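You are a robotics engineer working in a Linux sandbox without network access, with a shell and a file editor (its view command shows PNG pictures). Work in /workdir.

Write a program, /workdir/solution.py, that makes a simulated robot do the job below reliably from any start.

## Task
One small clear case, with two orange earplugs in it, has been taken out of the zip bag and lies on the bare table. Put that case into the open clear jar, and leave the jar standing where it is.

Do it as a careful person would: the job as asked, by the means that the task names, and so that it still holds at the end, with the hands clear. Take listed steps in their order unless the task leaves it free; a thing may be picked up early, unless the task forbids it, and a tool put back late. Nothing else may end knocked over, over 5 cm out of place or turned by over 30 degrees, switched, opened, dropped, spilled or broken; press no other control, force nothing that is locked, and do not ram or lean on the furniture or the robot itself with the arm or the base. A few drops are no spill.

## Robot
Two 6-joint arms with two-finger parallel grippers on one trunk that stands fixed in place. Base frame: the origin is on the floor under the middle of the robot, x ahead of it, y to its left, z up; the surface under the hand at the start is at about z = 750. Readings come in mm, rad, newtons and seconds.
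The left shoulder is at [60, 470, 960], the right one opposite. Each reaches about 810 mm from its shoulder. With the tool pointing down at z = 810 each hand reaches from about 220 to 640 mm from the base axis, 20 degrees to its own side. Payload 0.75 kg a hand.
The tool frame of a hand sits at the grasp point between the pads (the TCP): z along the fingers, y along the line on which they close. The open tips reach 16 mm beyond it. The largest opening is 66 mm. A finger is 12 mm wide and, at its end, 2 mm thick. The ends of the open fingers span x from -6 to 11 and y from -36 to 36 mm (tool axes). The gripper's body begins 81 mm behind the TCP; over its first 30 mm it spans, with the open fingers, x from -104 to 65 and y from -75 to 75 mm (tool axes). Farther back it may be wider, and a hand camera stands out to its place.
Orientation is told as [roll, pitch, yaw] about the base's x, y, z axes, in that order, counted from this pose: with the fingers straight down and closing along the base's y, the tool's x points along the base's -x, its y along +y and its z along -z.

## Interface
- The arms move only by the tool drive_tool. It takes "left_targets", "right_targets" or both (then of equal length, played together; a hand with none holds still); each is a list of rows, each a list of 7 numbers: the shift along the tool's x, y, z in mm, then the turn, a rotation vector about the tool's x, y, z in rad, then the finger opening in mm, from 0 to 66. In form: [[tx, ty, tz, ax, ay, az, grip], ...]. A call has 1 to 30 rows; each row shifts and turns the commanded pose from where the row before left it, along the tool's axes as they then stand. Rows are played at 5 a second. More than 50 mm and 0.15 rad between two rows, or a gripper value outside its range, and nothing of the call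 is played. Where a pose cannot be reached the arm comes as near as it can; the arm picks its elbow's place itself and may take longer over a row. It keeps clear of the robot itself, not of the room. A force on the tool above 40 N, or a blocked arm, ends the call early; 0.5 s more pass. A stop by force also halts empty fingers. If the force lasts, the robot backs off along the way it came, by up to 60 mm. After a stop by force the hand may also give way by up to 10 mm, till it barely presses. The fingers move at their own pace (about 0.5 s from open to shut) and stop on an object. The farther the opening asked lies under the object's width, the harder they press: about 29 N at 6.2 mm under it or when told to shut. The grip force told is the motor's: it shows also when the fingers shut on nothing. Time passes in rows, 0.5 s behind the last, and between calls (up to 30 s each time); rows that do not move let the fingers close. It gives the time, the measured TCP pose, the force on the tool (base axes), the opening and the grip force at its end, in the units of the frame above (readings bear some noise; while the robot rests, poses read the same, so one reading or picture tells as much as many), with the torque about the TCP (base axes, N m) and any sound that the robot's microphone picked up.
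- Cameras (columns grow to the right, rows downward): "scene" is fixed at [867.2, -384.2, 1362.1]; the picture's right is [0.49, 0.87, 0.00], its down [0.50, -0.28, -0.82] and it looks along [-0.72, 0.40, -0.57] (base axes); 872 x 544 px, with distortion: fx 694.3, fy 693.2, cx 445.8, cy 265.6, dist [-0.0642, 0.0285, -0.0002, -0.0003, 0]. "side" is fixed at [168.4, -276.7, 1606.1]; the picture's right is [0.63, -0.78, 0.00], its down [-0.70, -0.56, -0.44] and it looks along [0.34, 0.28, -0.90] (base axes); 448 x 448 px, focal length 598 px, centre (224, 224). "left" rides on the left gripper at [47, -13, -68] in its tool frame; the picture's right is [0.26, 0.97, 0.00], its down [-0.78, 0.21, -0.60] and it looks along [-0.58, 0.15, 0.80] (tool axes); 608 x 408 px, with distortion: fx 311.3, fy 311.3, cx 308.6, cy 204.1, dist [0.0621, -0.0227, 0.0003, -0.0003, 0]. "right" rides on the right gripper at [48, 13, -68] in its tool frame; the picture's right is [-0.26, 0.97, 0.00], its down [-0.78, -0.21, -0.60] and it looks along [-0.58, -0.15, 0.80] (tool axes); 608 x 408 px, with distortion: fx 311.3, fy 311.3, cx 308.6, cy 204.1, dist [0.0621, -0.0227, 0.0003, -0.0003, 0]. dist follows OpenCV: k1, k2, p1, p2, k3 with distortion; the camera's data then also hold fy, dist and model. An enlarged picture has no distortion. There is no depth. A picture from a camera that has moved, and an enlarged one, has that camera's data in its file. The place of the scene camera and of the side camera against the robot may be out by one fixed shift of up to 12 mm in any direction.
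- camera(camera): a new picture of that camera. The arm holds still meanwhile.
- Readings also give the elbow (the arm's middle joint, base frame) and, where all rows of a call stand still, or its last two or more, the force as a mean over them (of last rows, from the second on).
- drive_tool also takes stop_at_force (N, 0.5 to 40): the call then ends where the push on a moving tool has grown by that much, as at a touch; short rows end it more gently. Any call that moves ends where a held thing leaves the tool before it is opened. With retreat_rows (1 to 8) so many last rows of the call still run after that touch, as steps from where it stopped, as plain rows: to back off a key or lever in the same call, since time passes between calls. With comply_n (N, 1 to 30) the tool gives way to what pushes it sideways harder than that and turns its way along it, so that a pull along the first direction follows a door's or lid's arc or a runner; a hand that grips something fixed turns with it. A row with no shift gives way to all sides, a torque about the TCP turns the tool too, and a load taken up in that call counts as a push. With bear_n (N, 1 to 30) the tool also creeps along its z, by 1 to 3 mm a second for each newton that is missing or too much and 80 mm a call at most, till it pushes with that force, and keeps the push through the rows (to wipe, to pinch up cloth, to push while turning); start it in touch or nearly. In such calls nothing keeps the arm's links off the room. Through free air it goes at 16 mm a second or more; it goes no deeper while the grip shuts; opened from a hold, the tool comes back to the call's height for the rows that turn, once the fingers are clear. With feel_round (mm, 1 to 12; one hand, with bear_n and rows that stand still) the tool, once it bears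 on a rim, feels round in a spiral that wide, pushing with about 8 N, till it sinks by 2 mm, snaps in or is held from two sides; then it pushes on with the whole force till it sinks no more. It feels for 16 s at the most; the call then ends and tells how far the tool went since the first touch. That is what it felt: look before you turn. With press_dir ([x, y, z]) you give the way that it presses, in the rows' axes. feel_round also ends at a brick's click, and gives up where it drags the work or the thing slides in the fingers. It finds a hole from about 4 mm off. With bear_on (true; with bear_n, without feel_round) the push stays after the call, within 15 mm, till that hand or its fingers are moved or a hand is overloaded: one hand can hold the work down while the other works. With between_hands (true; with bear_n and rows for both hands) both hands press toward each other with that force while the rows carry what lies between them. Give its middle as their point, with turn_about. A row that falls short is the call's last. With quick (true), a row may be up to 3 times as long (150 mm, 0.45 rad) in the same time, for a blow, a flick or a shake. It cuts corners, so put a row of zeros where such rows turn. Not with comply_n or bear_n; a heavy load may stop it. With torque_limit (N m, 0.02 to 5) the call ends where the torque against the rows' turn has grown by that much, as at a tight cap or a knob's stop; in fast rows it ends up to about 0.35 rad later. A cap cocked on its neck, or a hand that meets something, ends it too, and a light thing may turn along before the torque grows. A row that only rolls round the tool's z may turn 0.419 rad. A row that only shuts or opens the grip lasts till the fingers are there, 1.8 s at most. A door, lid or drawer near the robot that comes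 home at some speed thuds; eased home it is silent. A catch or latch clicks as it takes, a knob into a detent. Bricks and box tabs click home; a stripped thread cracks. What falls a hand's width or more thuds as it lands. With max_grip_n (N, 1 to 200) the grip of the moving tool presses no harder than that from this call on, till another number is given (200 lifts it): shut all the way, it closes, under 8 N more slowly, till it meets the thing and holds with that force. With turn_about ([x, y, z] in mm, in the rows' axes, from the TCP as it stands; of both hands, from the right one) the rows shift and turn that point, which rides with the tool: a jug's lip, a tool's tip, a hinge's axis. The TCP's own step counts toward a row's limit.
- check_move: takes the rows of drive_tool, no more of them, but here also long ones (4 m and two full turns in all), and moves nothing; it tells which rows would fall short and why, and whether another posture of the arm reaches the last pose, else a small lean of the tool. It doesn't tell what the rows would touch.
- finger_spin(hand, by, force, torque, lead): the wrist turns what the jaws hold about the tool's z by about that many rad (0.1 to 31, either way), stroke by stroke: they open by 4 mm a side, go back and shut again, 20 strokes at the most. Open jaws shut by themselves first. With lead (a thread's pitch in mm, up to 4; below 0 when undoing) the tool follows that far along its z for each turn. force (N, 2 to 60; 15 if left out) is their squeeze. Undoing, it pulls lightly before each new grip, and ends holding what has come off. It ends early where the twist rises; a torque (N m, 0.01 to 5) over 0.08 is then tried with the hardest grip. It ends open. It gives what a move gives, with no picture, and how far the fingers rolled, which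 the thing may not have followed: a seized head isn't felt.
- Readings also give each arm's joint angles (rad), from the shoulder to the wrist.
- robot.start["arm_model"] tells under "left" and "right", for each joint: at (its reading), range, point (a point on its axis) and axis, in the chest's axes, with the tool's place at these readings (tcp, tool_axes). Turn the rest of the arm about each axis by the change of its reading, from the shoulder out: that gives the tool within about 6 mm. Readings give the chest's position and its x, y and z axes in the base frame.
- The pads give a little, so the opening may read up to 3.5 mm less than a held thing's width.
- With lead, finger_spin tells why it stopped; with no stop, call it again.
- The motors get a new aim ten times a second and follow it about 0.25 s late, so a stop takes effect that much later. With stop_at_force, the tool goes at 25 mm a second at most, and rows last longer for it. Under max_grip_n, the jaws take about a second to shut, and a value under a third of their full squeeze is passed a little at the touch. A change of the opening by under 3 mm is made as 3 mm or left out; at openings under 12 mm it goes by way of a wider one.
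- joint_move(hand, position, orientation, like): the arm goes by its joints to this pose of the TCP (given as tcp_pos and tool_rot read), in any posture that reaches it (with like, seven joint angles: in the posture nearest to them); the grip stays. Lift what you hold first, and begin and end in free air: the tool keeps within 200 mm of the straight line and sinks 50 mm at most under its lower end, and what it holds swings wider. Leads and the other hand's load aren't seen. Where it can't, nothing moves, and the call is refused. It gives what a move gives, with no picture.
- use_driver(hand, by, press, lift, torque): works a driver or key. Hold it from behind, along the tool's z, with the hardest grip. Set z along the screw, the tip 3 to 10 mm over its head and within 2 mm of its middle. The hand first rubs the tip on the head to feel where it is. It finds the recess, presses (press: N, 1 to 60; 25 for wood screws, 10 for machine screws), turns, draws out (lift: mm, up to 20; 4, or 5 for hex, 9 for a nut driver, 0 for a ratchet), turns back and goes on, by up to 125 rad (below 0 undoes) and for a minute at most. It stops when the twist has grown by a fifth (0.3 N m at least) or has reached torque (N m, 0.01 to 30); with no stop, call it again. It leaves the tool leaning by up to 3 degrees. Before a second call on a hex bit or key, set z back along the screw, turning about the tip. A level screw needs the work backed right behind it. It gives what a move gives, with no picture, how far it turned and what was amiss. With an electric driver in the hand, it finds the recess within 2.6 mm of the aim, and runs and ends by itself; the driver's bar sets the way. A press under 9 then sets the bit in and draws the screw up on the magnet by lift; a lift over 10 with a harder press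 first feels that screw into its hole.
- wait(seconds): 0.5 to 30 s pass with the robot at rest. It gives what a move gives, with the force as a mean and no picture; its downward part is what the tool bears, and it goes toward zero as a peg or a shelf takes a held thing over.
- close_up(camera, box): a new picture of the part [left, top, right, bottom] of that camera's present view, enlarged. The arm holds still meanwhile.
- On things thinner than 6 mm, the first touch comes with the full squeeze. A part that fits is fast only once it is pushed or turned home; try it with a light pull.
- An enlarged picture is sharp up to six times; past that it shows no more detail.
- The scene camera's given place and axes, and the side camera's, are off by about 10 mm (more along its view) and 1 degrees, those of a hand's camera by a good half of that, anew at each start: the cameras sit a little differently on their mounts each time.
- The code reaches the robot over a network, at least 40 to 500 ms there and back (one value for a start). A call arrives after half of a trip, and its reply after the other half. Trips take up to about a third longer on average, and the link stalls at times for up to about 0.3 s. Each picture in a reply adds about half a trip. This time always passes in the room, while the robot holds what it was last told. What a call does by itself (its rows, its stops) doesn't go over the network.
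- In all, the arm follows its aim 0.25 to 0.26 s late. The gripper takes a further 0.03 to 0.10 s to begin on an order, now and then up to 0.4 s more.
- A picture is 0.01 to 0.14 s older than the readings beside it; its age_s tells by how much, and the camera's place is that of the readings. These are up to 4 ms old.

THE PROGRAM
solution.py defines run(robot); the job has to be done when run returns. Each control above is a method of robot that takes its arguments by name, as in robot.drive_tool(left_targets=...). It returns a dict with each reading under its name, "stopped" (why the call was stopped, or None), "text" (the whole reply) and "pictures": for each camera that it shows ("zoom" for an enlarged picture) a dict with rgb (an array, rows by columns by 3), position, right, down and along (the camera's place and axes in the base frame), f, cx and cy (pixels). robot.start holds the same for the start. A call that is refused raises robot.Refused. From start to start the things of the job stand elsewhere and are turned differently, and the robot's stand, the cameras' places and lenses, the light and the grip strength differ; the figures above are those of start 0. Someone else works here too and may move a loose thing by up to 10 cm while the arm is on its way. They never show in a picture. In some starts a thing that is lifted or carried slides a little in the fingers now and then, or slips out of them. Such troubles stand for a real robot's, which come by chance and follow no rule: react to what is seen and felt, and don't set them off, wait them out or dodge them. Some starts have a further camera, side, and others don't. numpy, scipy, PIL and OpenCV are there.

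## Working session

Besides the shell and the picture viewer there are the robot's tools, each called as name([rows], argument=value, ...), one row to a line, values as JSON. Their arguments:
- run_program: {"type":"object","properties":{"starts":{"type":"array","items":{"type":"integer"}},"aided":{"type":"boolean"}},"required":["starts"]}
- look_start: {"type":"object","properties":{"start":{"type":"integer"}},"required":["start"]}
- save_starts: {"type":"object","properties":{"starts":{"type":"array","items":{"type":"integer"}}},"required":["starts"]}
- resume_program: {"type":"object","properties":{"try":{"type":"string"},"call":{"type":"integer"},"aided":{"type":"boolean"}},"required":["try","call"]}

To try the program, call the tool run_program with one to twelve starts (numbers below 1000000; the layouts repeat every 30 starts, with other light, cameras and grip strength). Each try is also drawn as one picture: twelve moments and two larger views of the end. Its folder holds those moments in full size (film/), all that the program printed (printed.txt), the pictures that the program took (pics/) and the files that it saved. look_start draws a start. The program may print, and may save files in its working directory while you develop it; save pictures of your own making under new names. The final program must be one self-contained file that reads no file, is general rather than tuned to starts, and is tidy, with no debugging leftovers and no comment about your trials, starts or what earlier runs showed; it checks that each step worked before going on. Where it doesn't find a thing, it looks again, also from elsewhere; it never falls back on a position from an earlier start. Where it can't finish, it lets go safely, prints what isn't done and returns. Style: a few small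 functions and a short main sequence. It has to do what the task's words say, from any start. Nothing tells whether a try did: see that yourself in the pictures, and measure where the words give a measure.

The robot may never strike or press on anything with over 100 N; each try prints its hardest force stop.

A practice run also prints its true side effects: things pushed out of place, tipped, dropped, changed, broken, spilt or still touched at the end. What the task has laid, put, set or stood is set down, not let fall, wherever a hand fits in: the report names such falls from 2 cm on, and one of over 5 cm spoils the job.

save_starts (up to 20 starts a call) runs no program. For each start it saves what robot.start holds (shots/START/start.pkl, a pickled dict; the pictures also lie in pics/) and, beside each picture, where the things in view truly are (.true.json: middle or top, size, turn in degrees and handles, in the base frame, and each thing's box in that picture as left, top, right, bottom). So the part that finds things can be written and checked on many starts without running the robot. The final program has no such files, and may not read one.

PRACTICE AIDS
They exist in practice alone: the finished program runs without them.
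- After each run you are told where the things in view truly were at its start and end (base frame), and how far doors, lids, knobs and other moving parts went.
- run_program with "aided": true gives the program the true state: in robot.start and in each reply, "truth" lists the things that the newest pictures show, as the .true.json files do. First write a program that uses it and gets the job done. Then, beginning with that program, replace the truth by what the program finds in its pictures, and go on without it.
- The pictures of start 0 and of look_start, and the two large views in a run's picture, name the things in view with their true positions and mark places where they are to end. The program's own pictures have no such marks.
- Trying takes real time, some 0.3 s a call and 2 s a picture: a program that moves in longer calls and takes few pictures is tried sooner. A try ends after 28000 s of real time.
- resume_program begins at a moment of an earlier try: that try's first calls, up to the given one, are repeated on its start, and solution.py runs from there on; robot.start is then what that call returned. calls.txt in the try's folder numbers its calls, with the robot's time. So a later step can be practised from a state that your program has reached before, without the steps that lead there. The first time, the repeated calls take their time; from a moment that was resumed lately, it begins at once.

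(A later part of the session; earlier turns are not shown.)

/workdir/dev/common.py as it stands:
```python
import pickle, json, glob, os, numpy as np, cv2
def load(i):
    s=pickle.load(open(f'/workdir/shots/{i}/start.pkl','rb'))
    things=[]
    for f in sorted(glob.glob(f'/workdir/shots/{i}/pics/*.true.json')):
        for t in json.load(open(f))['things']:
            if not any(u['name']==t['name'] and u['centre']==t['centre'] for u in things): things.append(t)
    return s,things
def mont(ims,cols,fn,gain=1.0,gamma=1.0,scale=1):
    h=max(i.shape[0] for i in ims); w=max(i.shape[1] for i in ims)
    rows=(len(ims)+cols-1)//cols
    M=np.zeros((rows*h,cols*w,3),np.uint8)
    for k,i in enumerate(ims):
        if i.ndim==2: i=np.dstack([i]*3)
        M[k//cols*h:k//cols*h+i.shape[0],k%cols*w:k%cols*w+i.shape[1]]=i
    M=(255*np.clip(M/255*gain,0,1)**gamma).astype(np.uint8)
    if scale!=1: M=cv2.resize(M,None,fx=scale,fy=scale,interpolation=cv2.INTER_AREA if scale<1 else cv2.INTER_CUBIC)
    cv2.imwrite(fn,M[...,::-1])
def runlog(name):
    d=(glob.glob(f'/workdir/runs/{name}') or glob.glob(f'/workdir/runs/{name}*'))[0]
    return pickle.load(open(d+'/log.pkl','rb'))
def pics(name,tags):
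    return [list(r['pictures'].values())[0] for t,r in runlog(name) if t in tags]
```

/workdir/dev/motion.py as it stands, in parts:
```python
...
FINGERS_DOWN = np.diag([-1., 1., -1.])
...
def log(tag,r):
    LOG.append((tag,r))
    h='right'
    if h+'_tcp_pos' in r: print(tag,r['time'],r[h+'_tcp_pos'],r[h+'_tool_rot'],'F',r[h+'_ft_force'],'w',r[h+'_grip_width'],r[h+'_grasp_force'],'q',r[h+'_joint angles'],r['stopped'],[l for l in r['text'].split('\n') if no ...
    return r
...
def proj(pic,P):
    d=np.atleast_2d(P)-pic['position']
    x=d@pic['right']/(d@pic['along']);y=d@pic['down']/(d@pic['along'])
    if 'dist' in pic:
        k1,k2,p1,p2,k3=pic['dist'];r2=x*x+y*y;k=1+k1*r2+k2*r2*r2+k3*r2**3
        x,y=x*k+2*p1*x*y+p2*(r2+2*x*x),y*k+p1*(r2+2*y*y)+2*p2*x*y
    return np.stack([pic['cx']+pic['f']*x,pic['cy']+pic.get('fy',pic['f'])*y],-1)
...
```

View /workdir/start0/pics/000_scene.png

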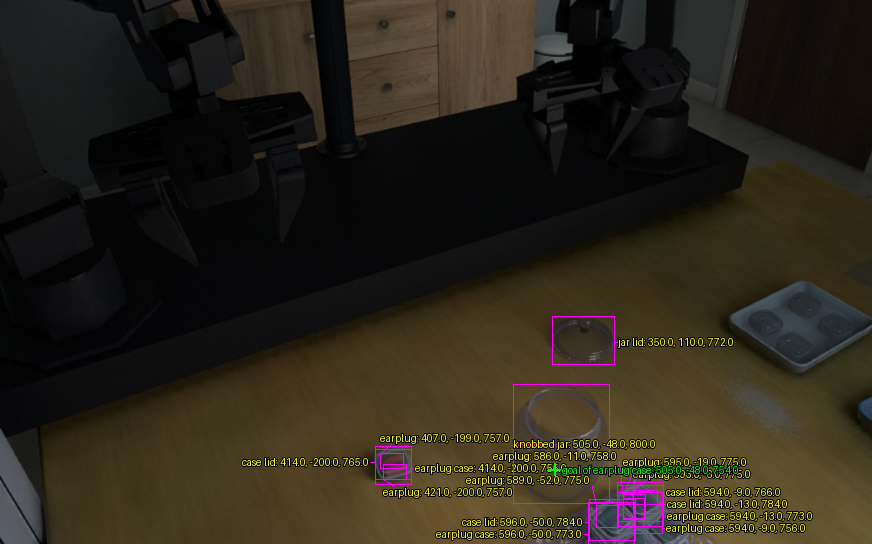

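```bash
cd /workdir/dev; cat > t1.py <<'E'
from common import *
ims=[load(i)[0]['pictures']['scene']['rgb'] for i in range(12)]
mont(ims,3,'m.png',scale=0.7)
for i in range(30):
    s,t=load(i)
    J=[x for x in t if x['name']=='knobbed jar'][0]['centre']
    C=min([x for x in t if x['name']=='earplug case'],key=lambda x:x['centre'][0]+1000*(x['centre'][1]>200))
    p=s['pictures']['scene']
    print(i,J[:2],C['centre'][:2],C['yaw'],np.round(p['position']),p['rgb'].shape,round(p['f']),np.round(s['right_tcp_pos']),np.round(s['left_tcp_pos']), s['pictures']['side']['position'])
E
python3 t1.py
```

```text
0 [505.0, -48.0] [414.0, -200.0] 169.0 [ 867. -384. 1362.] (544, 872, 3) 694 [ 402. -311. 1077.] [ 346.   75. 1034.] [ 168.4 -276.7 1606.1]
1 [505.0, -48.0] [421.0, -247.0] -156.0 [ -74. -417. 1446.] (544, 872, 3) 687 [ 339. -352. 1062.] [ 353.   34. 1034.] [ 595.3 -288.6 1625.9]
2 [505.0, -48.0] [402.0, -210.0] -133.0 [ 748.  682. 1529.] (544, 872, 3) 698 [ 283. -214. 1133.] [ 352.   47. 1034.] [ 396.3    4.5 1642.5]
3 [505.0, -98.0] [459.0, -280.0] -18.0 [ 803. -354. 1488.] (544, 872, 3) 649 [ 319. -271. 1138.] [ 351.   44. 1034.] [ 182.3  -48.2 1627.6]
4 [555.0, -48.0] [450.0, -207.0] 147.0 [ 890. -155. 1477.] (544, 872, 3) 650 [ 308. -283. 1148.] [ 288.   36. 1077.] [ 341.4 -123.4 1662.1]
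5 [505.0, -98.0] [461.0, -208.0] -70.0 [ 696.  126. 1505.] (544, 872, 3) 698 [ 389. -308. 1058.] [ 350.   53. 1034.] [ 583.  -316.5 1944.9]
6 [505.0, -48.0] [385.0, -249.0] 34.0 [ 886.  108. 1366.] (544, 872, 3) 651 [ 355. -270. 1036.] [ 290.    5. 1034.] [  86.7 -104.2 1612.6]
7 [505.0, -48.0] [426.0, -251.0] 68.0 [ 834.   87. 1462.] (544, 872, 3) 678 [ 428. -415. 1095.] [ 2.900e+02 -1.000e+00  1.033e+03] [ 177.1 -316.5 1657.2]
8 [505.0, -98.0] [456.0, -276.0] 167.0 [ 748.  278. 1384.] (544, 872, 3) 630 [ 274. -225. 1140.] [ 289.   23. 1077.] [ 448.9 -165.5 1652.3]
9 [505.0, -48.0] [405.0, -71.0] -164.0 [ 779.   67. 1495.] (544, 872, 3) 641 [ 321. -149. 1057.] [ 343.   89. 1034.] [ 116.  -134.6 1592.6]
10 [505.0, -98.0] [483.0, -236.0] -81.0 [ 926.  299. 1748.] (544, 872, 3) 698 [ 318. -272. 1116.] [ 353.   25. 1034.] [ 499.1 -142.6 1637.9]
11 [505.0, -48.0] [374.0, -79.0] 108.0 [ 756. -402. 1414.] (544, 872, 3) 698 [ 382. -244. 1065.] [ 342.   94. 1034.] [ 173.2  -39.8 1633.4]
12 [505.0, -48.0] [392.0, -74.0] -133.0 [ 792. -270. 1444.] (544, 872, 3) 698 [ 309. -174. 1067.] [ 347.   72. 1034.] [ 363.9   67.9 1640.5]
13 [505.0, -98.0] [389.0, -194.0] 19.0 [ 872. -389. 1417.] (544, 872, 3) 698 [ 404. -430. 1086.] [ 350.   50. 1034.] [ 233.4  -94.2 1658.7]
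14 [505.0, -48.0] [379.0, -105.0] -12.0 [ 787.  -87. 1497.] (544, 872, 3) 645 [ 362. -209. 1036.] [ 347.   73. 1035.] [ 118.9  -40.2 1613.5]
15 [555.0, -48.0] [428.0, -104.0] 17.0 [ 809. -371. 1419.] (544, 872, 3) 698 [ 296. -195. 1128.] [ 280.   79. 1072.] [ 346.4   20.5 1647.9]
16 [505.0, -148.0] [393.0, -125.0] -38.0 [ 912.  -38. 1345.] (544, 872, 3) 644 [ 377. -383. 1081.] [ 352.   41. 1033.] [ 159.9 -183.1 1617.9]
17 [505.0, -98.0] [404.0, -195.0] 60.0 [ 710. -321. 1523.] (544, 872, 3) 698 [ 308. -283. 1154.] [ 289.   14. 1034.] [ 140.4 -143.9 1607.6]
18 [505.0, -48.0] [458.0, -232.0] -125.0 [ 777.  274. 1384.] (544, 872, 3) 597 [ 285. -211. 1142.] [ 352.   43. 1034.] [ 490.  -276.4 1621.4]
19 [605.0, -48.0] [530.0, -188.0] -14.0 [ 962. -316. 1473.] (544, 872, 3) 698 [ 415. -350. 1081.] [ 279.   79. 1055.] [ 592.1  121.1 1636.7]
20 [505.0, -48.0] [383.0, -188.0] 61.0 [ 717.  276. 1419.] (544, 872, 3) 586 [ 358. -316. 1130.] [ 351.   48. 1033.] [ 572.4 -251.3 1630.6]
21 [505.0, -48.0] [434.0, -174.0] -27.0 [ 759. -212. 1517.] (544, 872, 3) 680 [ 354. -292. 1068.] [ 343.   90. 1035.] [ 185.9  -57.6 1613.9]
22 [505.0, -98.0] [437.0, -252.0] -119.0 [-346. -502. 1620.] (544, 872, 3) 698 [ 398. -350. 1098.] [ 290.   -8. 1034.] [ 335.1 -113.1 1645.6]
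23 [505.0, -48.0] [416.0, -200.0] 83.0 [1000.  526. 1484.] (544, 872, 3) 698 [ 305. -286. 1120.] [ 287.   43. 1069.] [ 535.1 -223.8 1631.2]
24 [505.0, -48.0] [402.0, -36.0] -149.0 [ 866. -310. 1312.] (544, 872, 3) 698 [ 262. -124. 1073.] [ 332.  122. 1035.] [ 287.1  -34.5 1646.7]
25 [505.0, -98.0] [429.0, -233.0] 39.0 [ 690. -429. 1526.] (544, 872, 3) 698 [ 414. -362. 1074.] [ 290.   12. 1034.] [ 252.1  -60.6 1631.5]
26 [505.0, -48.0] [493.0, -158.0] -20.0 [ 789. -243. 1508.] (544, 872, 3) 655 [ 331. -257. 1122.] [ 352.   35. 1034.] [ 602.7  193.  1923.1]
27 [505.0, -148.0] [373.0, -314.0] 16.0 [ 804.   99. 1411.] (544, 872, 3) 698 [ 336. -345. 1073.] [ 290.  -11. 1034.] [ 746.7 -191.5 1927.3]
28 [555.0, -98.0] [426.0, -232.0] -100.0 [ 847. -260. 1470.] (544, 872, 3) 679 [ 276. -222. 1135.] [ 290.   12. 1034.] [ 603.6   10.7 1974.7]
29 [605.0, -48.0] [537.0, -151.0] 124.0 [1004.  -92. 1405.] (544, 872, 3) 658 [ 293. -200. 1107.] [ 281.   73. 1078.] [ 430.9  -13.2 1651.6]
```

View /workdir/dev/m.png

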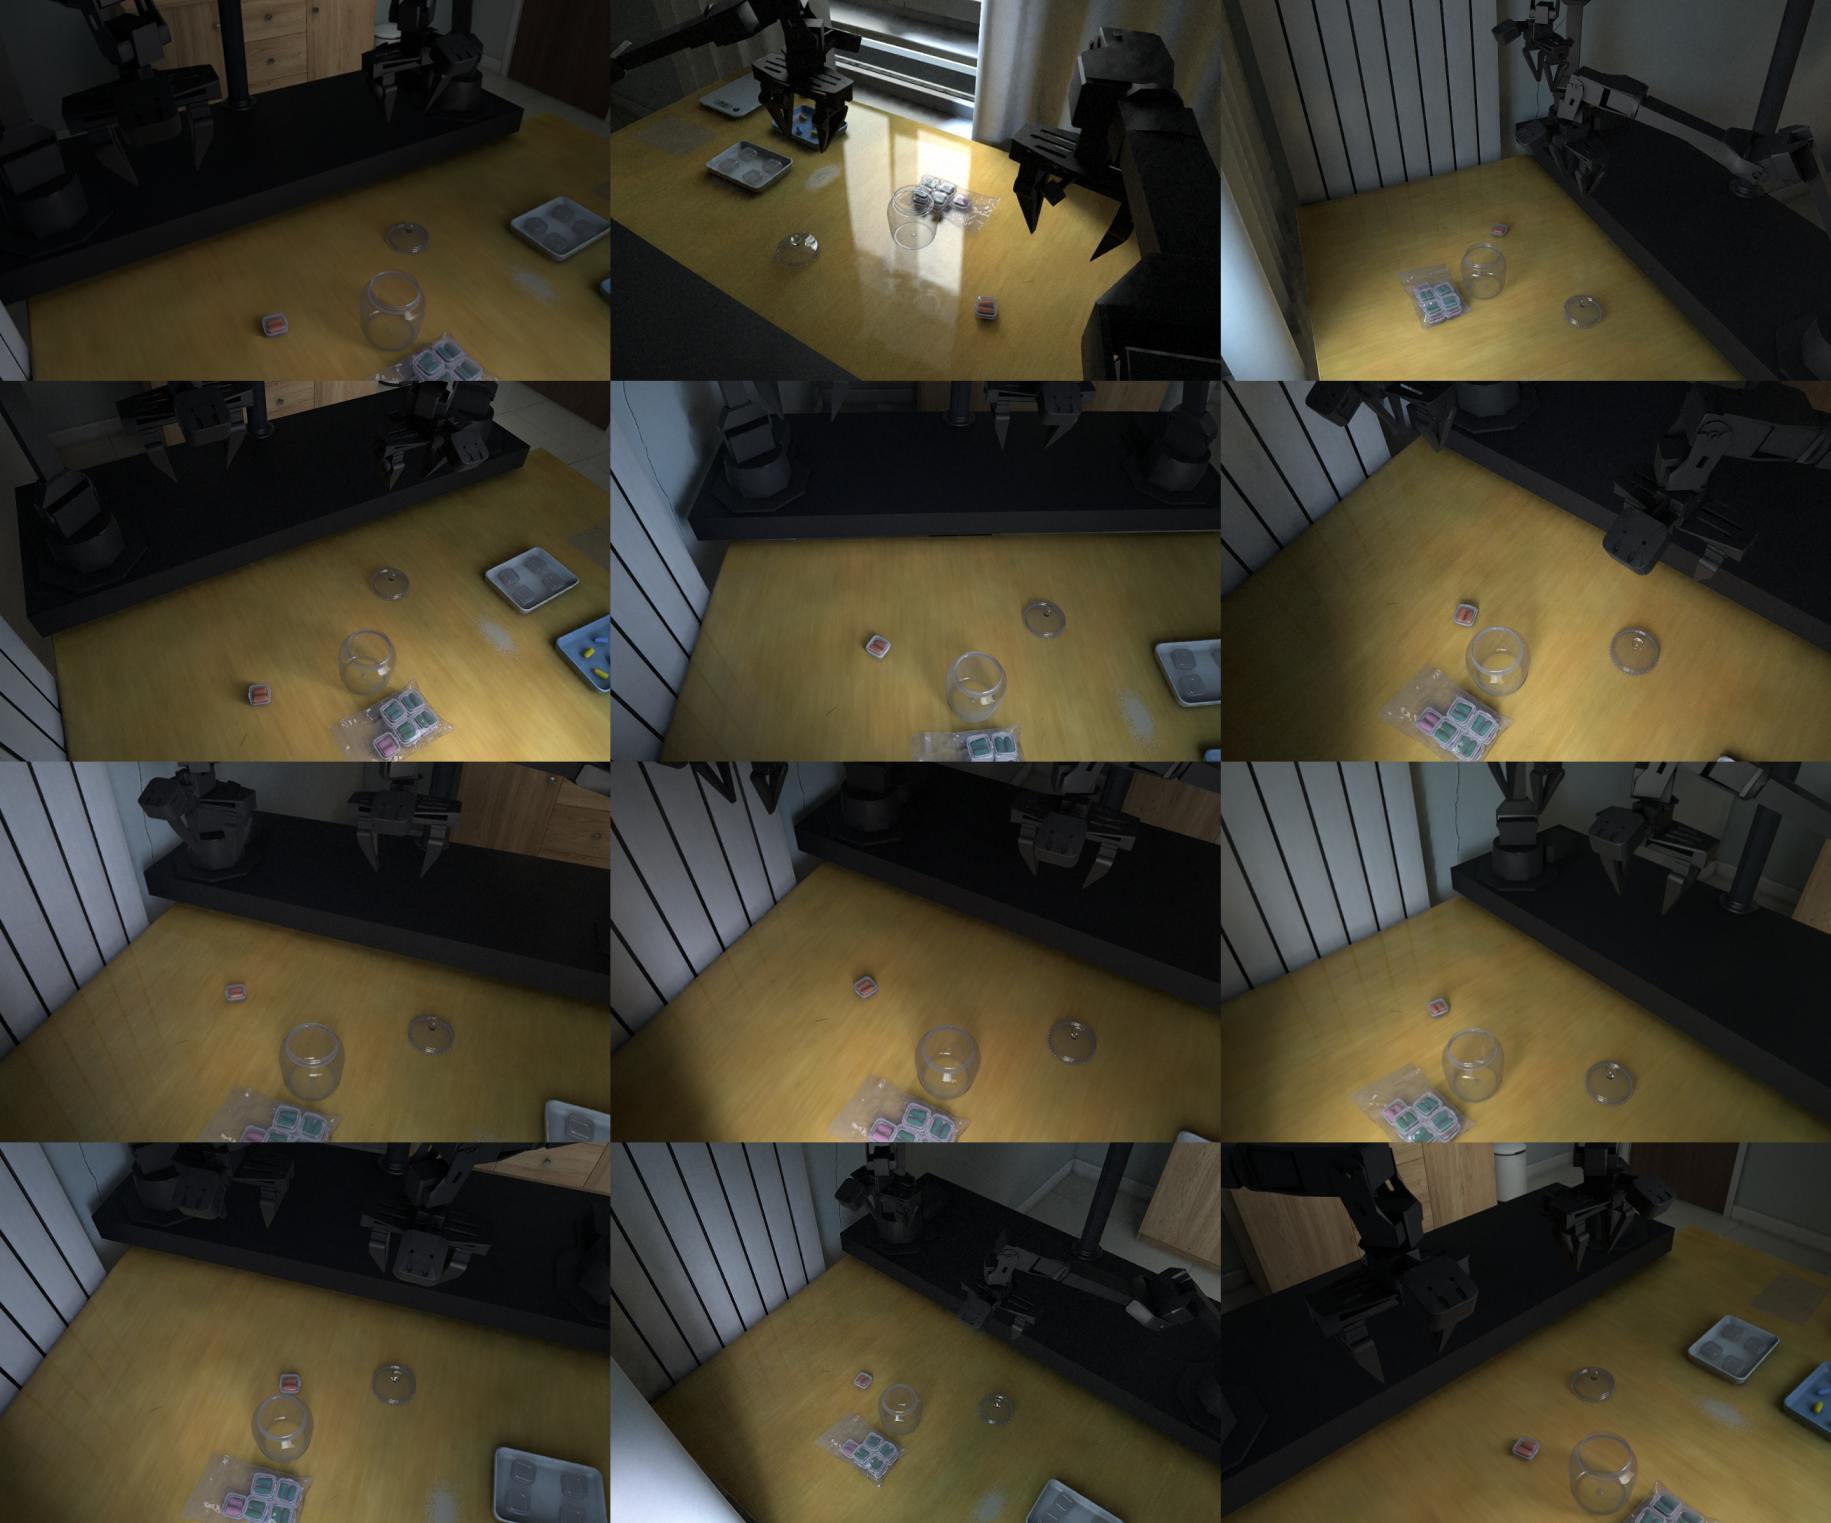

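```bash
cd /workdir/dev; cat > t2.py <<'E'
from common import *
ims=[load(i)[0]['pictures']['right']['rgb'] for i in range(12)]
mont(ims,3,'m.png',gamma=0.7)
E
python3 t2.py; cat fitshape.py | head -80
```

```text
from common import *
from lib import proj
from scipy.ndimage import map_coordinates, gaussian_filter
L=runlog('003');L6=runlog('006');L5=runlog('005')
pics=[r['pictures']['zoom'] for t,r in L if t in('zjar','zjar_side')]+[r['pictures']['zoom'] for t,r in L6 if t=='jar']
pips=[(250+384/2.25,10+600/2.25),(30+(1380-900)*380/900,10+570*380/900),(325,117)]
out=[];ov=[]
for p,(u,v) in zip(pics,pips):
    d=p['along']+p['right']*(u-p['cx'])/p['f']+p['down']*(v-p['cy'])/p['f']
    J=p['position']+d*(752-p['position'][2])/d[2];print(J)
    im=p['rgb'].astype(float)+5
    b=gaussian_filter(np.log(im[...,2]/(im[...,0]+im[...,1])*2),0.8)
    rs=np.arange(25,55,.2);zs=np.arange(110,-8,-.2);th=np.linspace(0,2*np.pi,120,endpoint=False)
    R,Z,T=np.meshgrid(rs,zs,th)
    P=np.stack([J[0]+R*np.cos(T),J[1]+R*np.sin(T),750+Z],-1).reshape(-1,3)
    uv=proj(p,P)
    val=map_coordinates(b,[uv[:,1],uv[:,0]],order=1).reshape(R.shape)
    m=np.percentile(val,35,axis=2)
    m=(m-m.min())/(m.max()-m.min())
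    o=cv2.resize((m*255).astype(np.uint8),None,fx=2,fy=2); o=np.dstack([o]*3)
    for z in range(0,110,10): cv2.putText(o,str(z),(0,int((110-z)*10)+4),0,0.4,(255,0,0)); cv2.line(o,(25,int((110-z)*10)),(35,int((110-z)*10)),(255,0,0))
    for r in range(30,55,5): cv2.line(o,((r-25)*10,0),((r-25)*10,1200),(255,0,0)); cv2.putText(o,str(r),((r-25)*10,12),0,0.4,(255,0,0))
    out.append(o)
    im=cv2.resize((255*np.clip(p['rgb']/255*1.3,0,1)**0.8).astype(np.uint8),None,fx=2,fy=2)
    for r,z in[(35,100),(37.5,85),(49.5,62),(36,1.5)]:
        uv=proj(p,np.stack([J[0]+r*np.cos(th),J[1]+r*np.sin(th),750+z+0*th],-1))
        for a in uv: cv2.circle(im,(int(a[0]*2+.5),int(a[1]*2+.5)),1,(255,0,0),-1)
    x0=int(u*2-450);ov.append(im[:850,max(x0,0):max(x0,0)+880])
mont(out,3,'m.png');mont(ov,2,'m2.png')
```

View /workdir/dev/m.png

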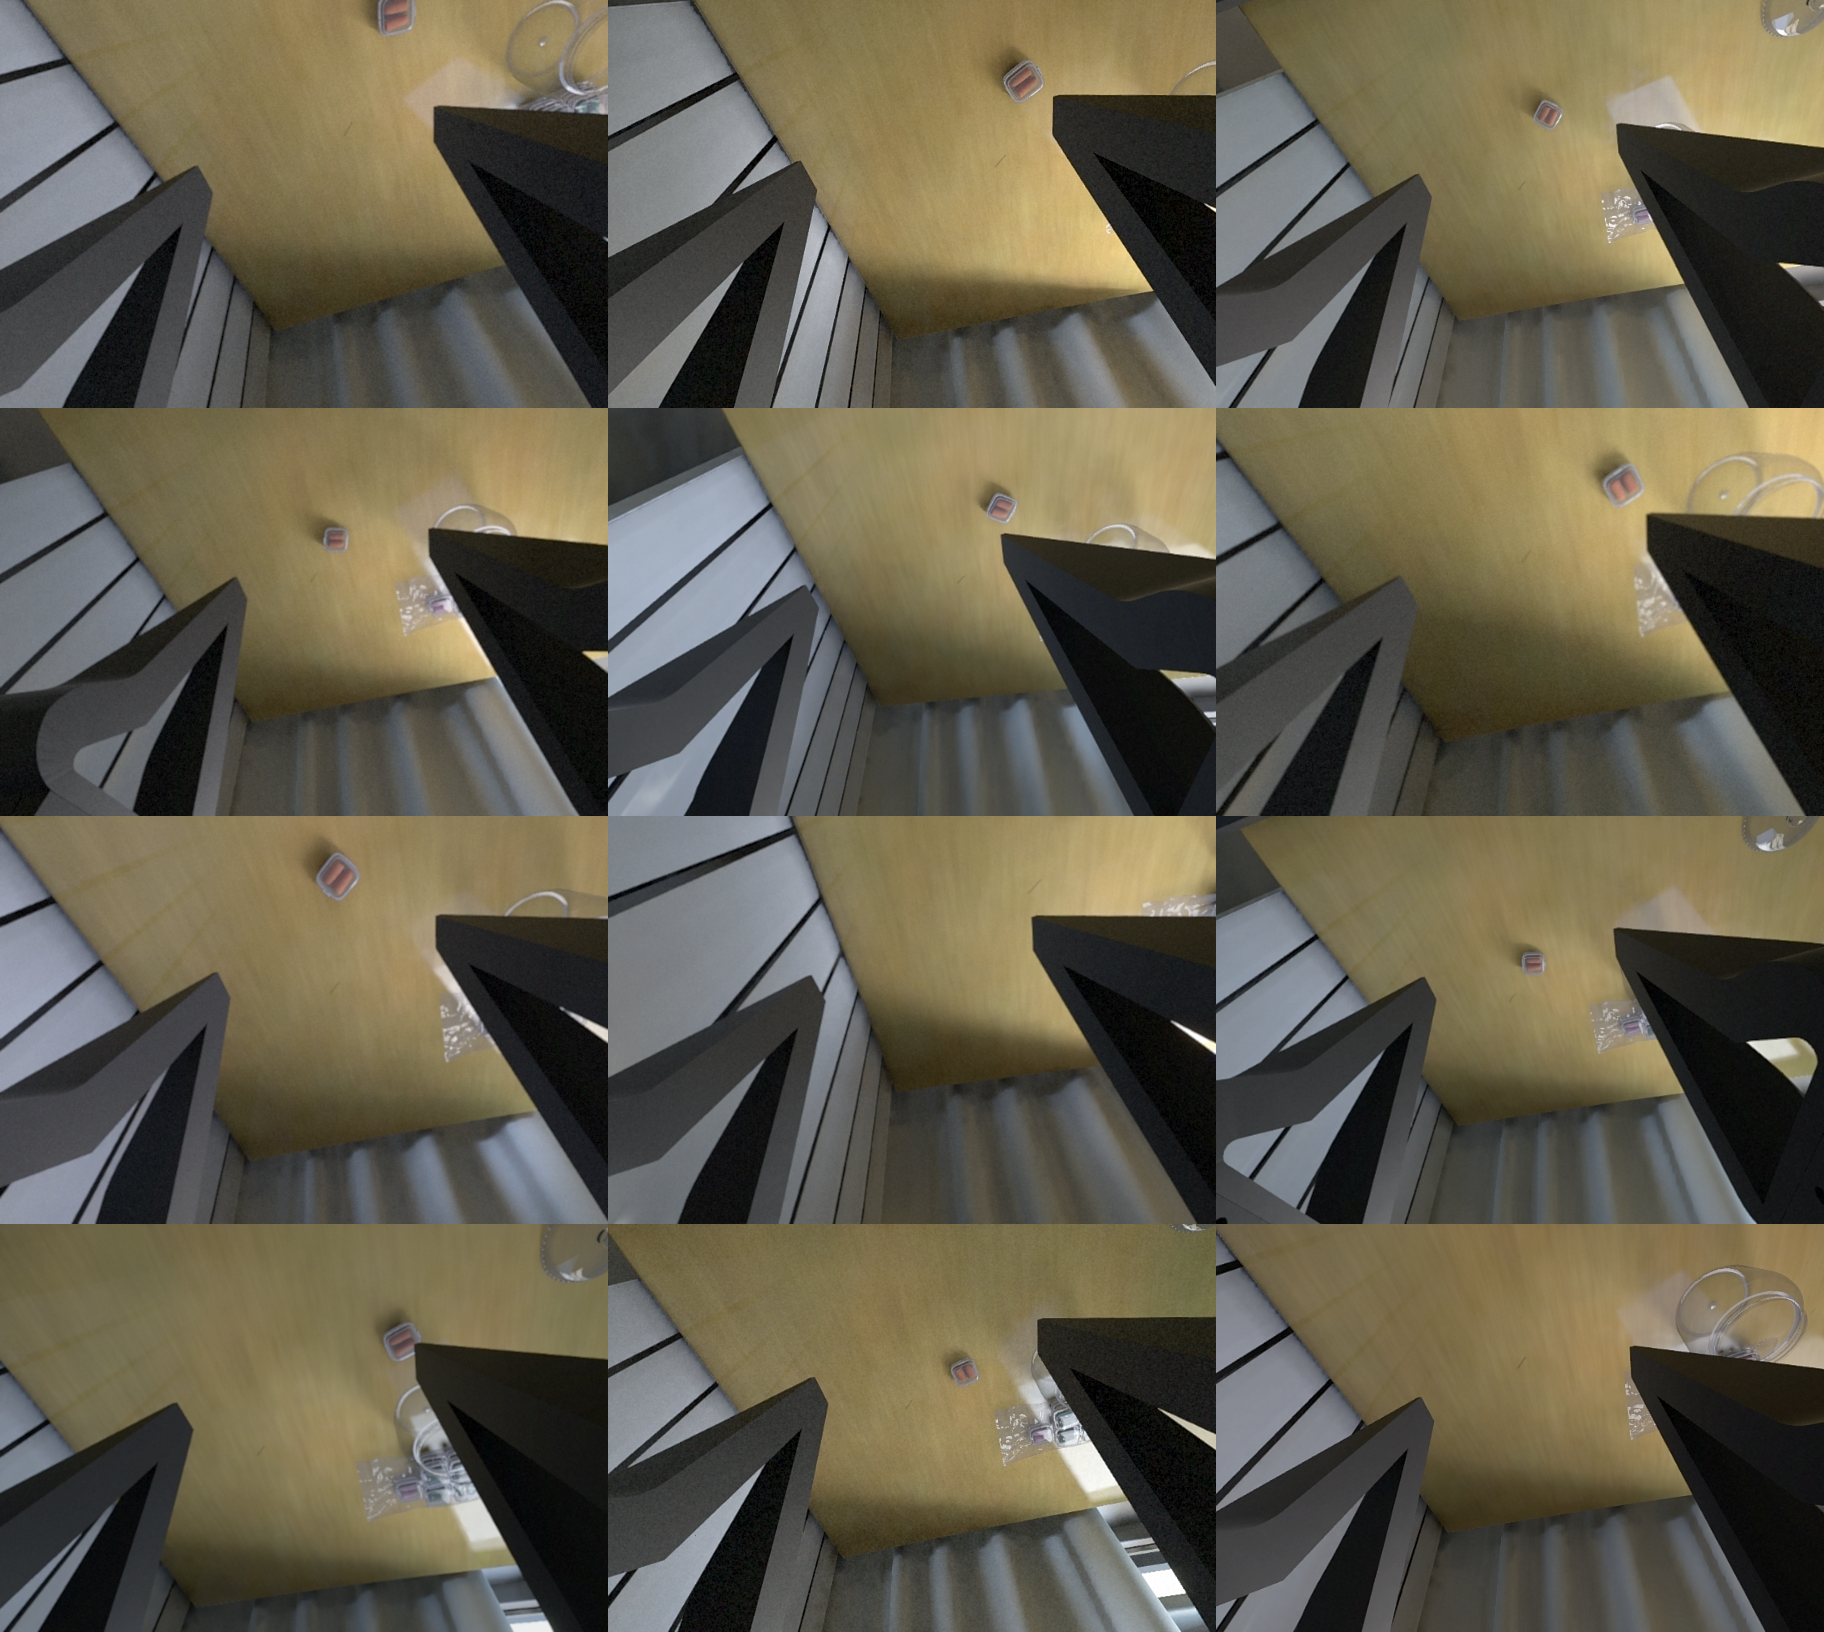

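```bash
cd /workdir/dev; cat > t2.py <<'E'
from common import *
from motion import *
ims=[]
for i in range(12):
    s=load(i)[0];p=s['pictures']['right']
    R=Rot.from_euler('xyz',s['right_tool_rot']).as_matrix()@FINGERS_DOWN;T=np.array(s['right_tcp_pos'])
    print(i,p['rgb'].shape,round(p['f'],1),p['cx'],p['cy'],p.get('dist'),(R.T@(p['position']-T)).round(1),(R.T@p['along']).round(3),(R.T@p['right']).round(3))
    im=cv2.resize((255*(p['rgb']/255)**.7).astype(np.uint8),None,fx=2,fy=2)
    for sy in(-1,1):
        for x in(-6,6):
            for y in (33,35):
                u=proj(p,T+R@[x,sy*y,16])[0]
                cv2.circle(im,(int(u[0]*2+1),int(u[1]*2+1)),2,(255,0,0) if y==33 else (0,255,0),-1)
    ims.append(im[150:450,330:980])
mont(ims,3,'m.png')
print(p.keys())
E
python3 t2.py
```

```text
0 (408, 608, 3) 311.3 308.6 204.1 [ 0.0621 -0.0227  0.0003 -0.0003  0.    ] [ 48.4  13.2 -68.5] [-0.576 -0.152  0.803] [-0.256  0.967 -0.   ]
1 (408, 608, 3) 311.3 308.6 204.1 [ 0.0621 -0.0227  0.0003 -0.0003  0.    ] [ 48.3  12.3 -68.4] [-0.575 -0.153  0.804] [-0.256  0.967  0.   ]
2 (408, 608, 3) 311.3 308.6 204.1 [ 0.0621 -0.0227  0.0003 -0.0003  0.    ] [ 48.1  11.6 -68.5] [-0.576 -0.152  0.803] [-0.254  0.967  0.001]
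3 (408, 608, 3) 311.3 308.6 204.1 [ 0.0621 -0.0227  0.0003 -0.0003  0.    ] [ 43.6  11.6 -61.5] [-0.576 -0.153  0.803] [-0.257  0.967 -0.   ]
4 (408, 608, 3) 311.3 308.6 204.1 [ 0.0621 -0.0227  0.0003 -0.0003  0.    ] [ 48.   13.5 -68.3] [-0.578 -0.153  0.802] [-0.257  0.967 -0.001]
5 (408, 608, 3) 311.3 308.6 204.1 [ 0.0621 -0.0227  0.0003 -0.0003  0.    ] [ 48.3  12.5 -68.3] [-0.576 -0.152  0.803] [-0.256  0.967 -0.   ]
6 (408, 608, 3) 311.3 308.6 204.1 [ 0.0621 -0.0227  0.0003 -0.0003  0.    ] [ 47.4  13.5 -68.4] [-0.578 -0.153  0.802] [-0.255  0.967  0.001]
7 (408, 608, 3) 311.3 308.6 204.1 [ 0.0621 -0.0227  0.0003 -0.0003  0.    ] [ 47.8  11.5 -68.4] [-0.577 -0.151  0.803] [-0.254  0.967 -0.   ]
8 (408, 608, 3) 311.3 308.6 204.1 [ 0.0621 -0.0227  0.0003 -0.0003  0.    ] [ 48.4  12.  -68.5] [-0.578 -0.152  0.802] [-0.255  0.967 -0.001]
9 (408, 608, 3) 311.3 308.6 204.1 [ 0.0621 -0.0227  0.0003 -0.0003  0.    ] [ 48.3  13.  -68.6] [-0.576 -0.154  0.803] [-0.257  0.967  0.001]
10 (408, 608, 3) 311.3 308.6 204.1 [ 0.0621 -0.0227  0.0003 -0.0003  0.    ] [ 46.7  12.3 -68.3] [-0.577 -0.154  0.802] [-0.256  0.967  0.002]
11 (408, 608, 3) 311.3 308.6 204.1 [ 0.0621 -0.0227  0.0003 -0.0003  0.    ] [ 48.4  11.7 -68.2] [-0.579 -0.153  0.801] [-0.257  0.967 -0.001]
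dict_keys(['position', 'right', 'down', 'along', 'f', 'cx', 'cy', 'fy', 'dist', 'model', 'age_s', 'rgb'])
```

View /workdir/dev/m.png

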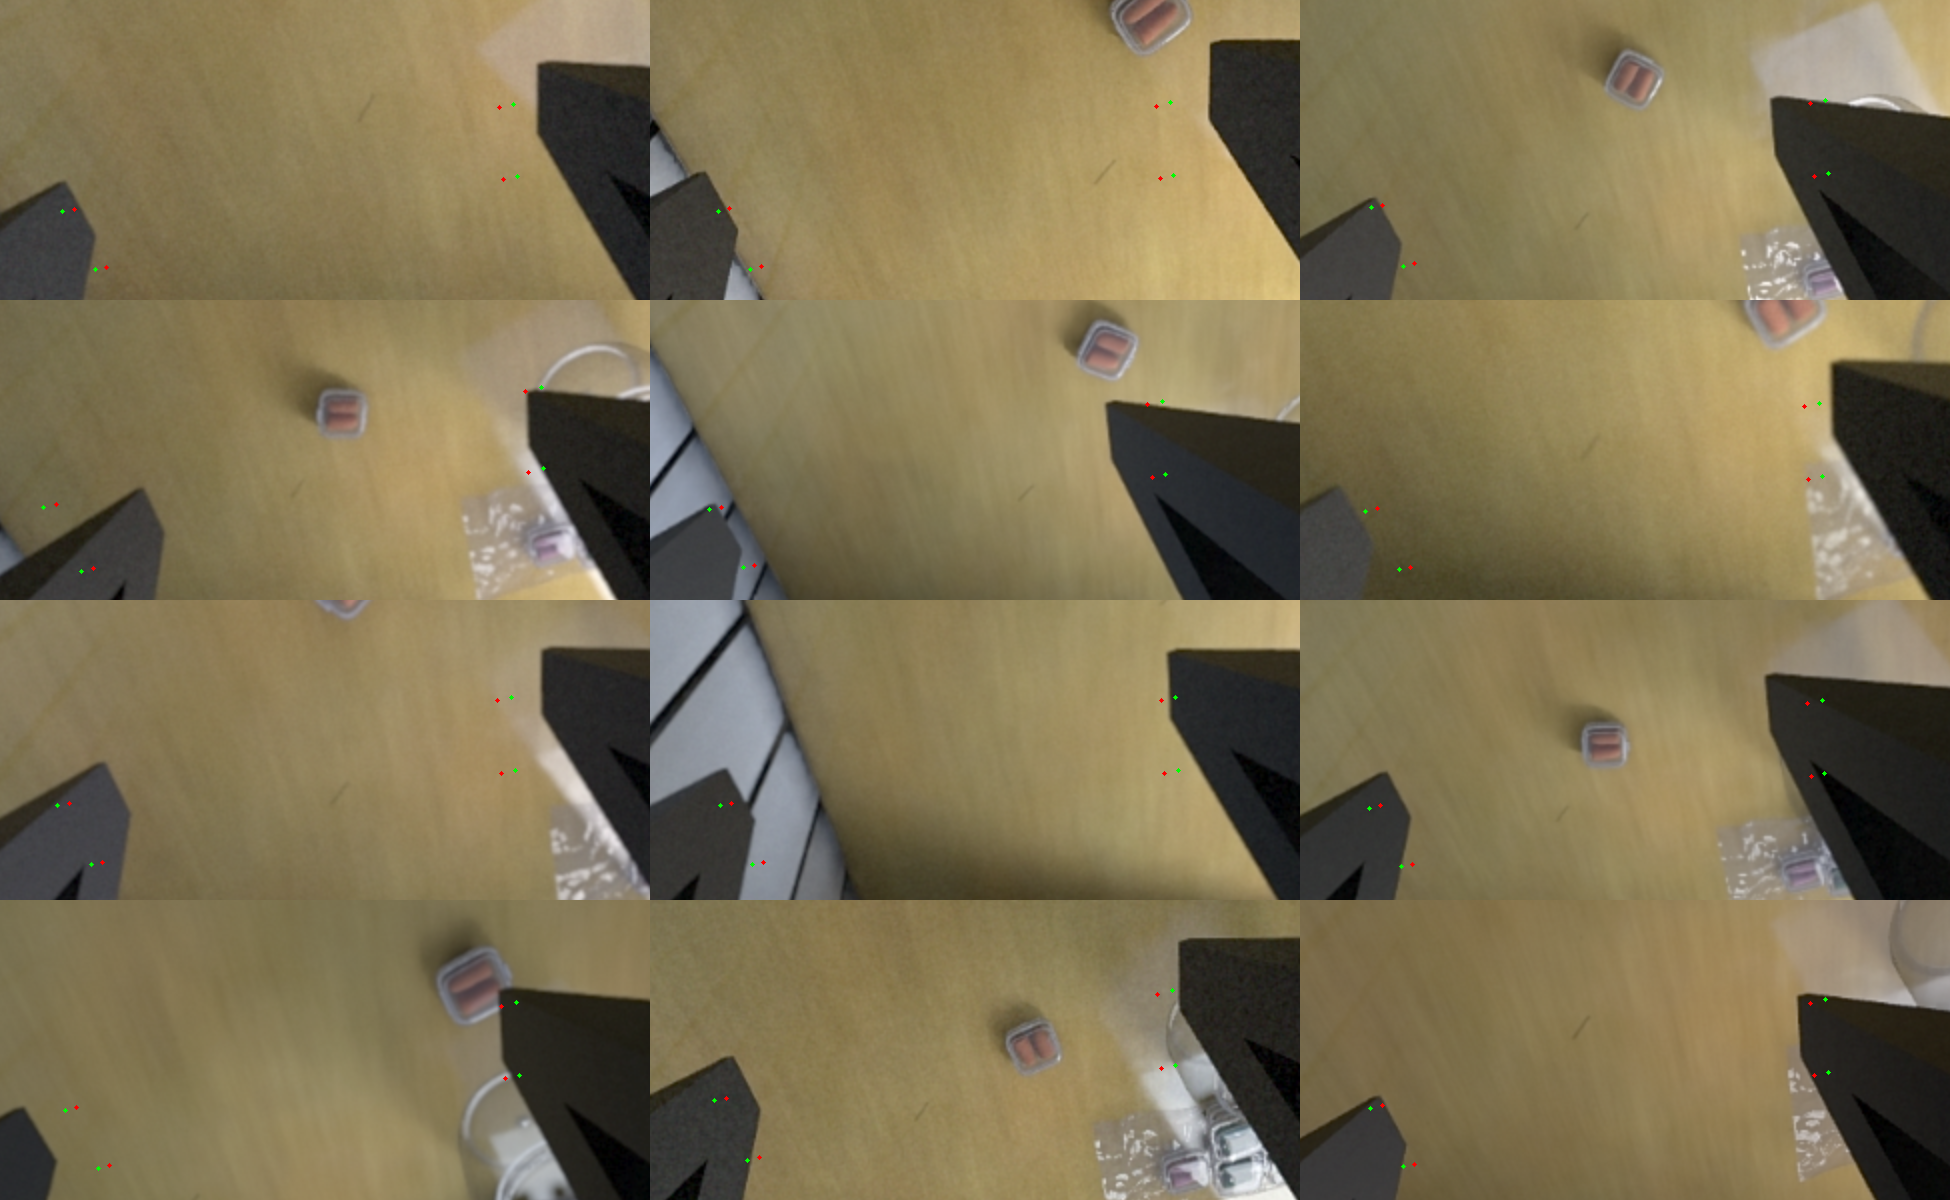

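```bash
cd /workdir/dev; cat > fing.py <<'E'
from common import *
from motion import *
from scipy.ndimage import map_coordinates
from scipy.optimize import least_squares
import time
def project(pic,P):
    d=P-pic['position']
    z=np.maximum(d@pic['along'],1.)
    x=d@pic['right']/z;y=d@pic['down']/z
    k1,k2=pic.get('dist',(0,0))[:2]
    r2=np.minimum(x*x+y*y,2.);k=1+k1*r2+k2*r2*r2
    return np.stack([pic['cx']+pic['f']*x*k,pic['cy']+pic.get('fy',pic['f'])*y*k],-1)
def sample(img,uv):
    uv=uv.astype(np.float32)
    flat=uv.reshape(-1,uv.shape[-2],2)
    out=cv2.remap(img,flat,None,cv2.INTER_LINEAR,borderMode=cv2.BORDER_REPLICATE)
    return out.reshape(uv.shape[:-1]+img.shape[2:])
def finger_lines(w,m=(5.5,1.,.29,.445,.29,0.),D=30,n=8):
    a,t,sn,sy,sf,si=m
    d=np.linspace(1,D,n);e=np.linspace(-a+1.5,a-1.5,n)
    out=[]
    for s in(-1,1):
        out+= [np.c_[a+sn*d,s*(w/2+t+sy*d),16-d][::-1],np.c_[-e,s*w/2+0*e,16+0*e],np.c_[-a-sf*d,s*(w/2+si*d),16-d]]
    return np.array(out)
def toolpic(p,T,R):
    q=dict(p);q['position']=R.T@(p['position']-T)
    for k in('right','down','along'): q[k]=R.T@p[k]
    return q
def normals(uv):
    t=np.gradient(uv,axis=-2);t/=np.linalg.norm(t,axis=-1,keepdims=True)+1e-9
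    return t[...,::-1]*[1,-1]
def score(q,shifts,w,blur,m=None):
    L=finger_lines(w) if m is None else finger_lines(w,m)
    uv=project(q,L[None]-shifts[:,None,None,:]);n=normals(uv)*np.repeat([1,-1],3)[None,:,None,None]
    img=cv2.GaussianBlur(np.log(q['rgb'][...,0].astype(np.float32)+20),(0,0),blur)
    g=(sample(img,(uv+1.5*blur*n).reshape(len(shifts),-1,2))-sample(img,(uv-1.5*blur*n).reshape(len(shifts),-1,2)))
    return np.tanh(g/.6).mean(1)
def search(f,start,spans,n=7):
    pass
def grid(*steps):
    return np.stack(np.meshgrid(*steps,indexing='ij'),-1).reshape(-1,len(steps))
def calib(q,w):
    ax=np.array([q['right'],q['down'],q['along']])
    best=np.zeros(3)
    for span,n,blur in((15,10,4),(3,5,2),(1,4,1)):
        g=np.linspace(-span,span,2*n+1)
        c=best+grid(g,g,2*g)@ax
        s=score(q,c,w,blur);best=c[s.argmax()]
    return best,s.max()
if __name__=='__main__':
    ims=[];res={}
    for i in range(40):
        s=load(i)[0];p=s['pictures']['right']
        R=Rot.from_euler('xyz',s['right_tool_rot']).as_matrix()@FINGERS_DOWN;T=np.array(s['right_tcp_pos'])
        q=toolpic(p,T,R);t0=time.time()
        b,sc=calib(q,66.);res[i]=b
        print(i,(q['position']+b).round(1),(np.array([q['right'],q['down'],q['along']])@b).round(1),sc.round(2),round(time.time()-t0,2))
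        im=cv2.resize((255*(p['rgb']/255)**.7).astype(np.uint8),None,fx=2,fy=2)
        for u in project(q,finger_lines(66.,D=45,n=12)-b).reshape(-1,2): cv2.circle(im,(int(u[0]*2+1),int(u[1]*2+1)),1,(255,0,0),-1)
        ims.append(im[150:600,200:1150])
    mont(ims[:8],2,'m.png');pickle.dump(res,open('cal.pkl','wb'))
E
python3 fing.py
```

```text
0 [ 41.7   9.5 -63.4] [-1.9  2.9  8.5] 0.37 0.07
1 [ 34.9   7.8 -59.3] [-0.9  5.9 15.7] 0.48 0.05
2 [ 49.3  15.5 -75. ] [ 3.5  2.2 -6.5] 0.43 0.05
3 [ 53.3   5.8 -80. ] [ -8.1   4.7 -19.6] 0.43 0.05
4 [ 49.4  17.8 -74.4] [ 3.8  1.7 -6.4] 0.4 0.05
5 [ 39.5  11.1 -59.6] [ 0.9  2.  12.2] 0.32 0.05
6 [ 43.1   6.4 -71.2] [-5.8  6.5  1.3] 0.38 0.05
7 [ 41.1  10.  -69. ] [0.3 5.8 3.6] 0.42 0.05
8 [ 48.5  14.8 -81.3] [  2.7   7.  -10.7] 0.48 0.05
9 [ 41.7  15.2 -59.5] [ 3.9 -0.7 10.8] 0.43 0.05
10 [ 40.9   8.8 -70. ] [-1.8  6.2  2.6] 0.42 0.05
11 [ 48.3  12.6 -70.9] [ 0.8  1.5 -2.3] 0.43 0.05
12 [ 50.1  16.6 -71.5] [ 2.  -0.9 -4.2] 0.39 0.05
13 [ 46.1  10.8 -74.1] [-0.9  5.8 -2.9] 0.39 0.05
14 [ 47.4   7.4 -61.9] [-5.4 -3.4  5.5] 0.43 0.05
15 [ 44.5  18.3 -63.7] [ 6.9 -1.3  4.5] 0.43 0.05
16 [ 50.5   8.8 -73.8] [-4.2  1.1 -5.9] 0.45 0.05
17 [ 56.1  14.3 -75.6] [  0.6  -3.1 -11.8] 0.51 0.05
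18 [ 43.4  21.1 -58.6] [10.1 -4.9  8.5] 0.45 0.05
19 [ 47.6   9.1 -63.3] [-3.8 -2.9  4.3] 0.41 0.05
20 [ 41.4   6.8 -75.8] [-3.3 11.  -1. ] 0.32 0.05
21 [ 42.9  11.7 -72.6] [ 1.2  6.6 -0.4] 0.43 0.05
22 [ 35.3  14.6 -40.4] [ 5.7 -8.1 28.9] 0.29 0.05
23 [ 48.7  16.4 -68.1] [ 2.4 -1.6 -0.4] 0.37 0.05
24 [ 45.6  15.9 -81.1] [  4.8   8.2 -10. ] 0.41 0.05
25 [ 37.8  10.3 -64.6] [1.2 5.7 8.5] 0.31 0.05
26 [ 36.8   8.6 -56.9] [-0.9  1.9 15.8] 0.37 0.05
27 [ 43.6  11.1 -66.3] [0.1 2.9 5.1] 0.42 0.05
28 [ 44.9  18.3 -69.8] [ 6.9  1.2 -1.1] 0.46 0.05
29 [ 47.   12.5 -80.7] [-1.   7.9 -9.2] 0.41 0.05
30 [ 37.2   9.8 -64.8] [1.1 6.2 9.1] 0.4 0.05
31 [ 46.6  16.9 -72.7] [ 3.8  1.5 -4.1] 0.34 0.05
32 [ 46.4  10.7 -68.9] [-2.8  1.2  0.6] 0.42 0.05
33 [ 36.    9.4 -64.3] [-0.2  6.6  9.8] 0.43 0.05
34 [ 47.4  18.3 -66.5] [ 5.7 -2.5  0.2] 0.42 0.05
35 [ 41.   12.1 -57.7] [ 0.3 -1.2 12.6] 0.43 0.05
36 [ 49.4  12.8 -79.8] [ -0.9   4.6 -10.7] 0.46 0.05
37 [ 38.5  11.5 -57.7] [ 0.6  1.4 14.5] 0.33 0.06
38 [ 40.9   9.3 -66.8] [-2.5  4.6  5.5] 0.42 0.05
39 [ 44.5  18.1 -66.6] [5.7 1.  2.5] 0.43 0.05
```

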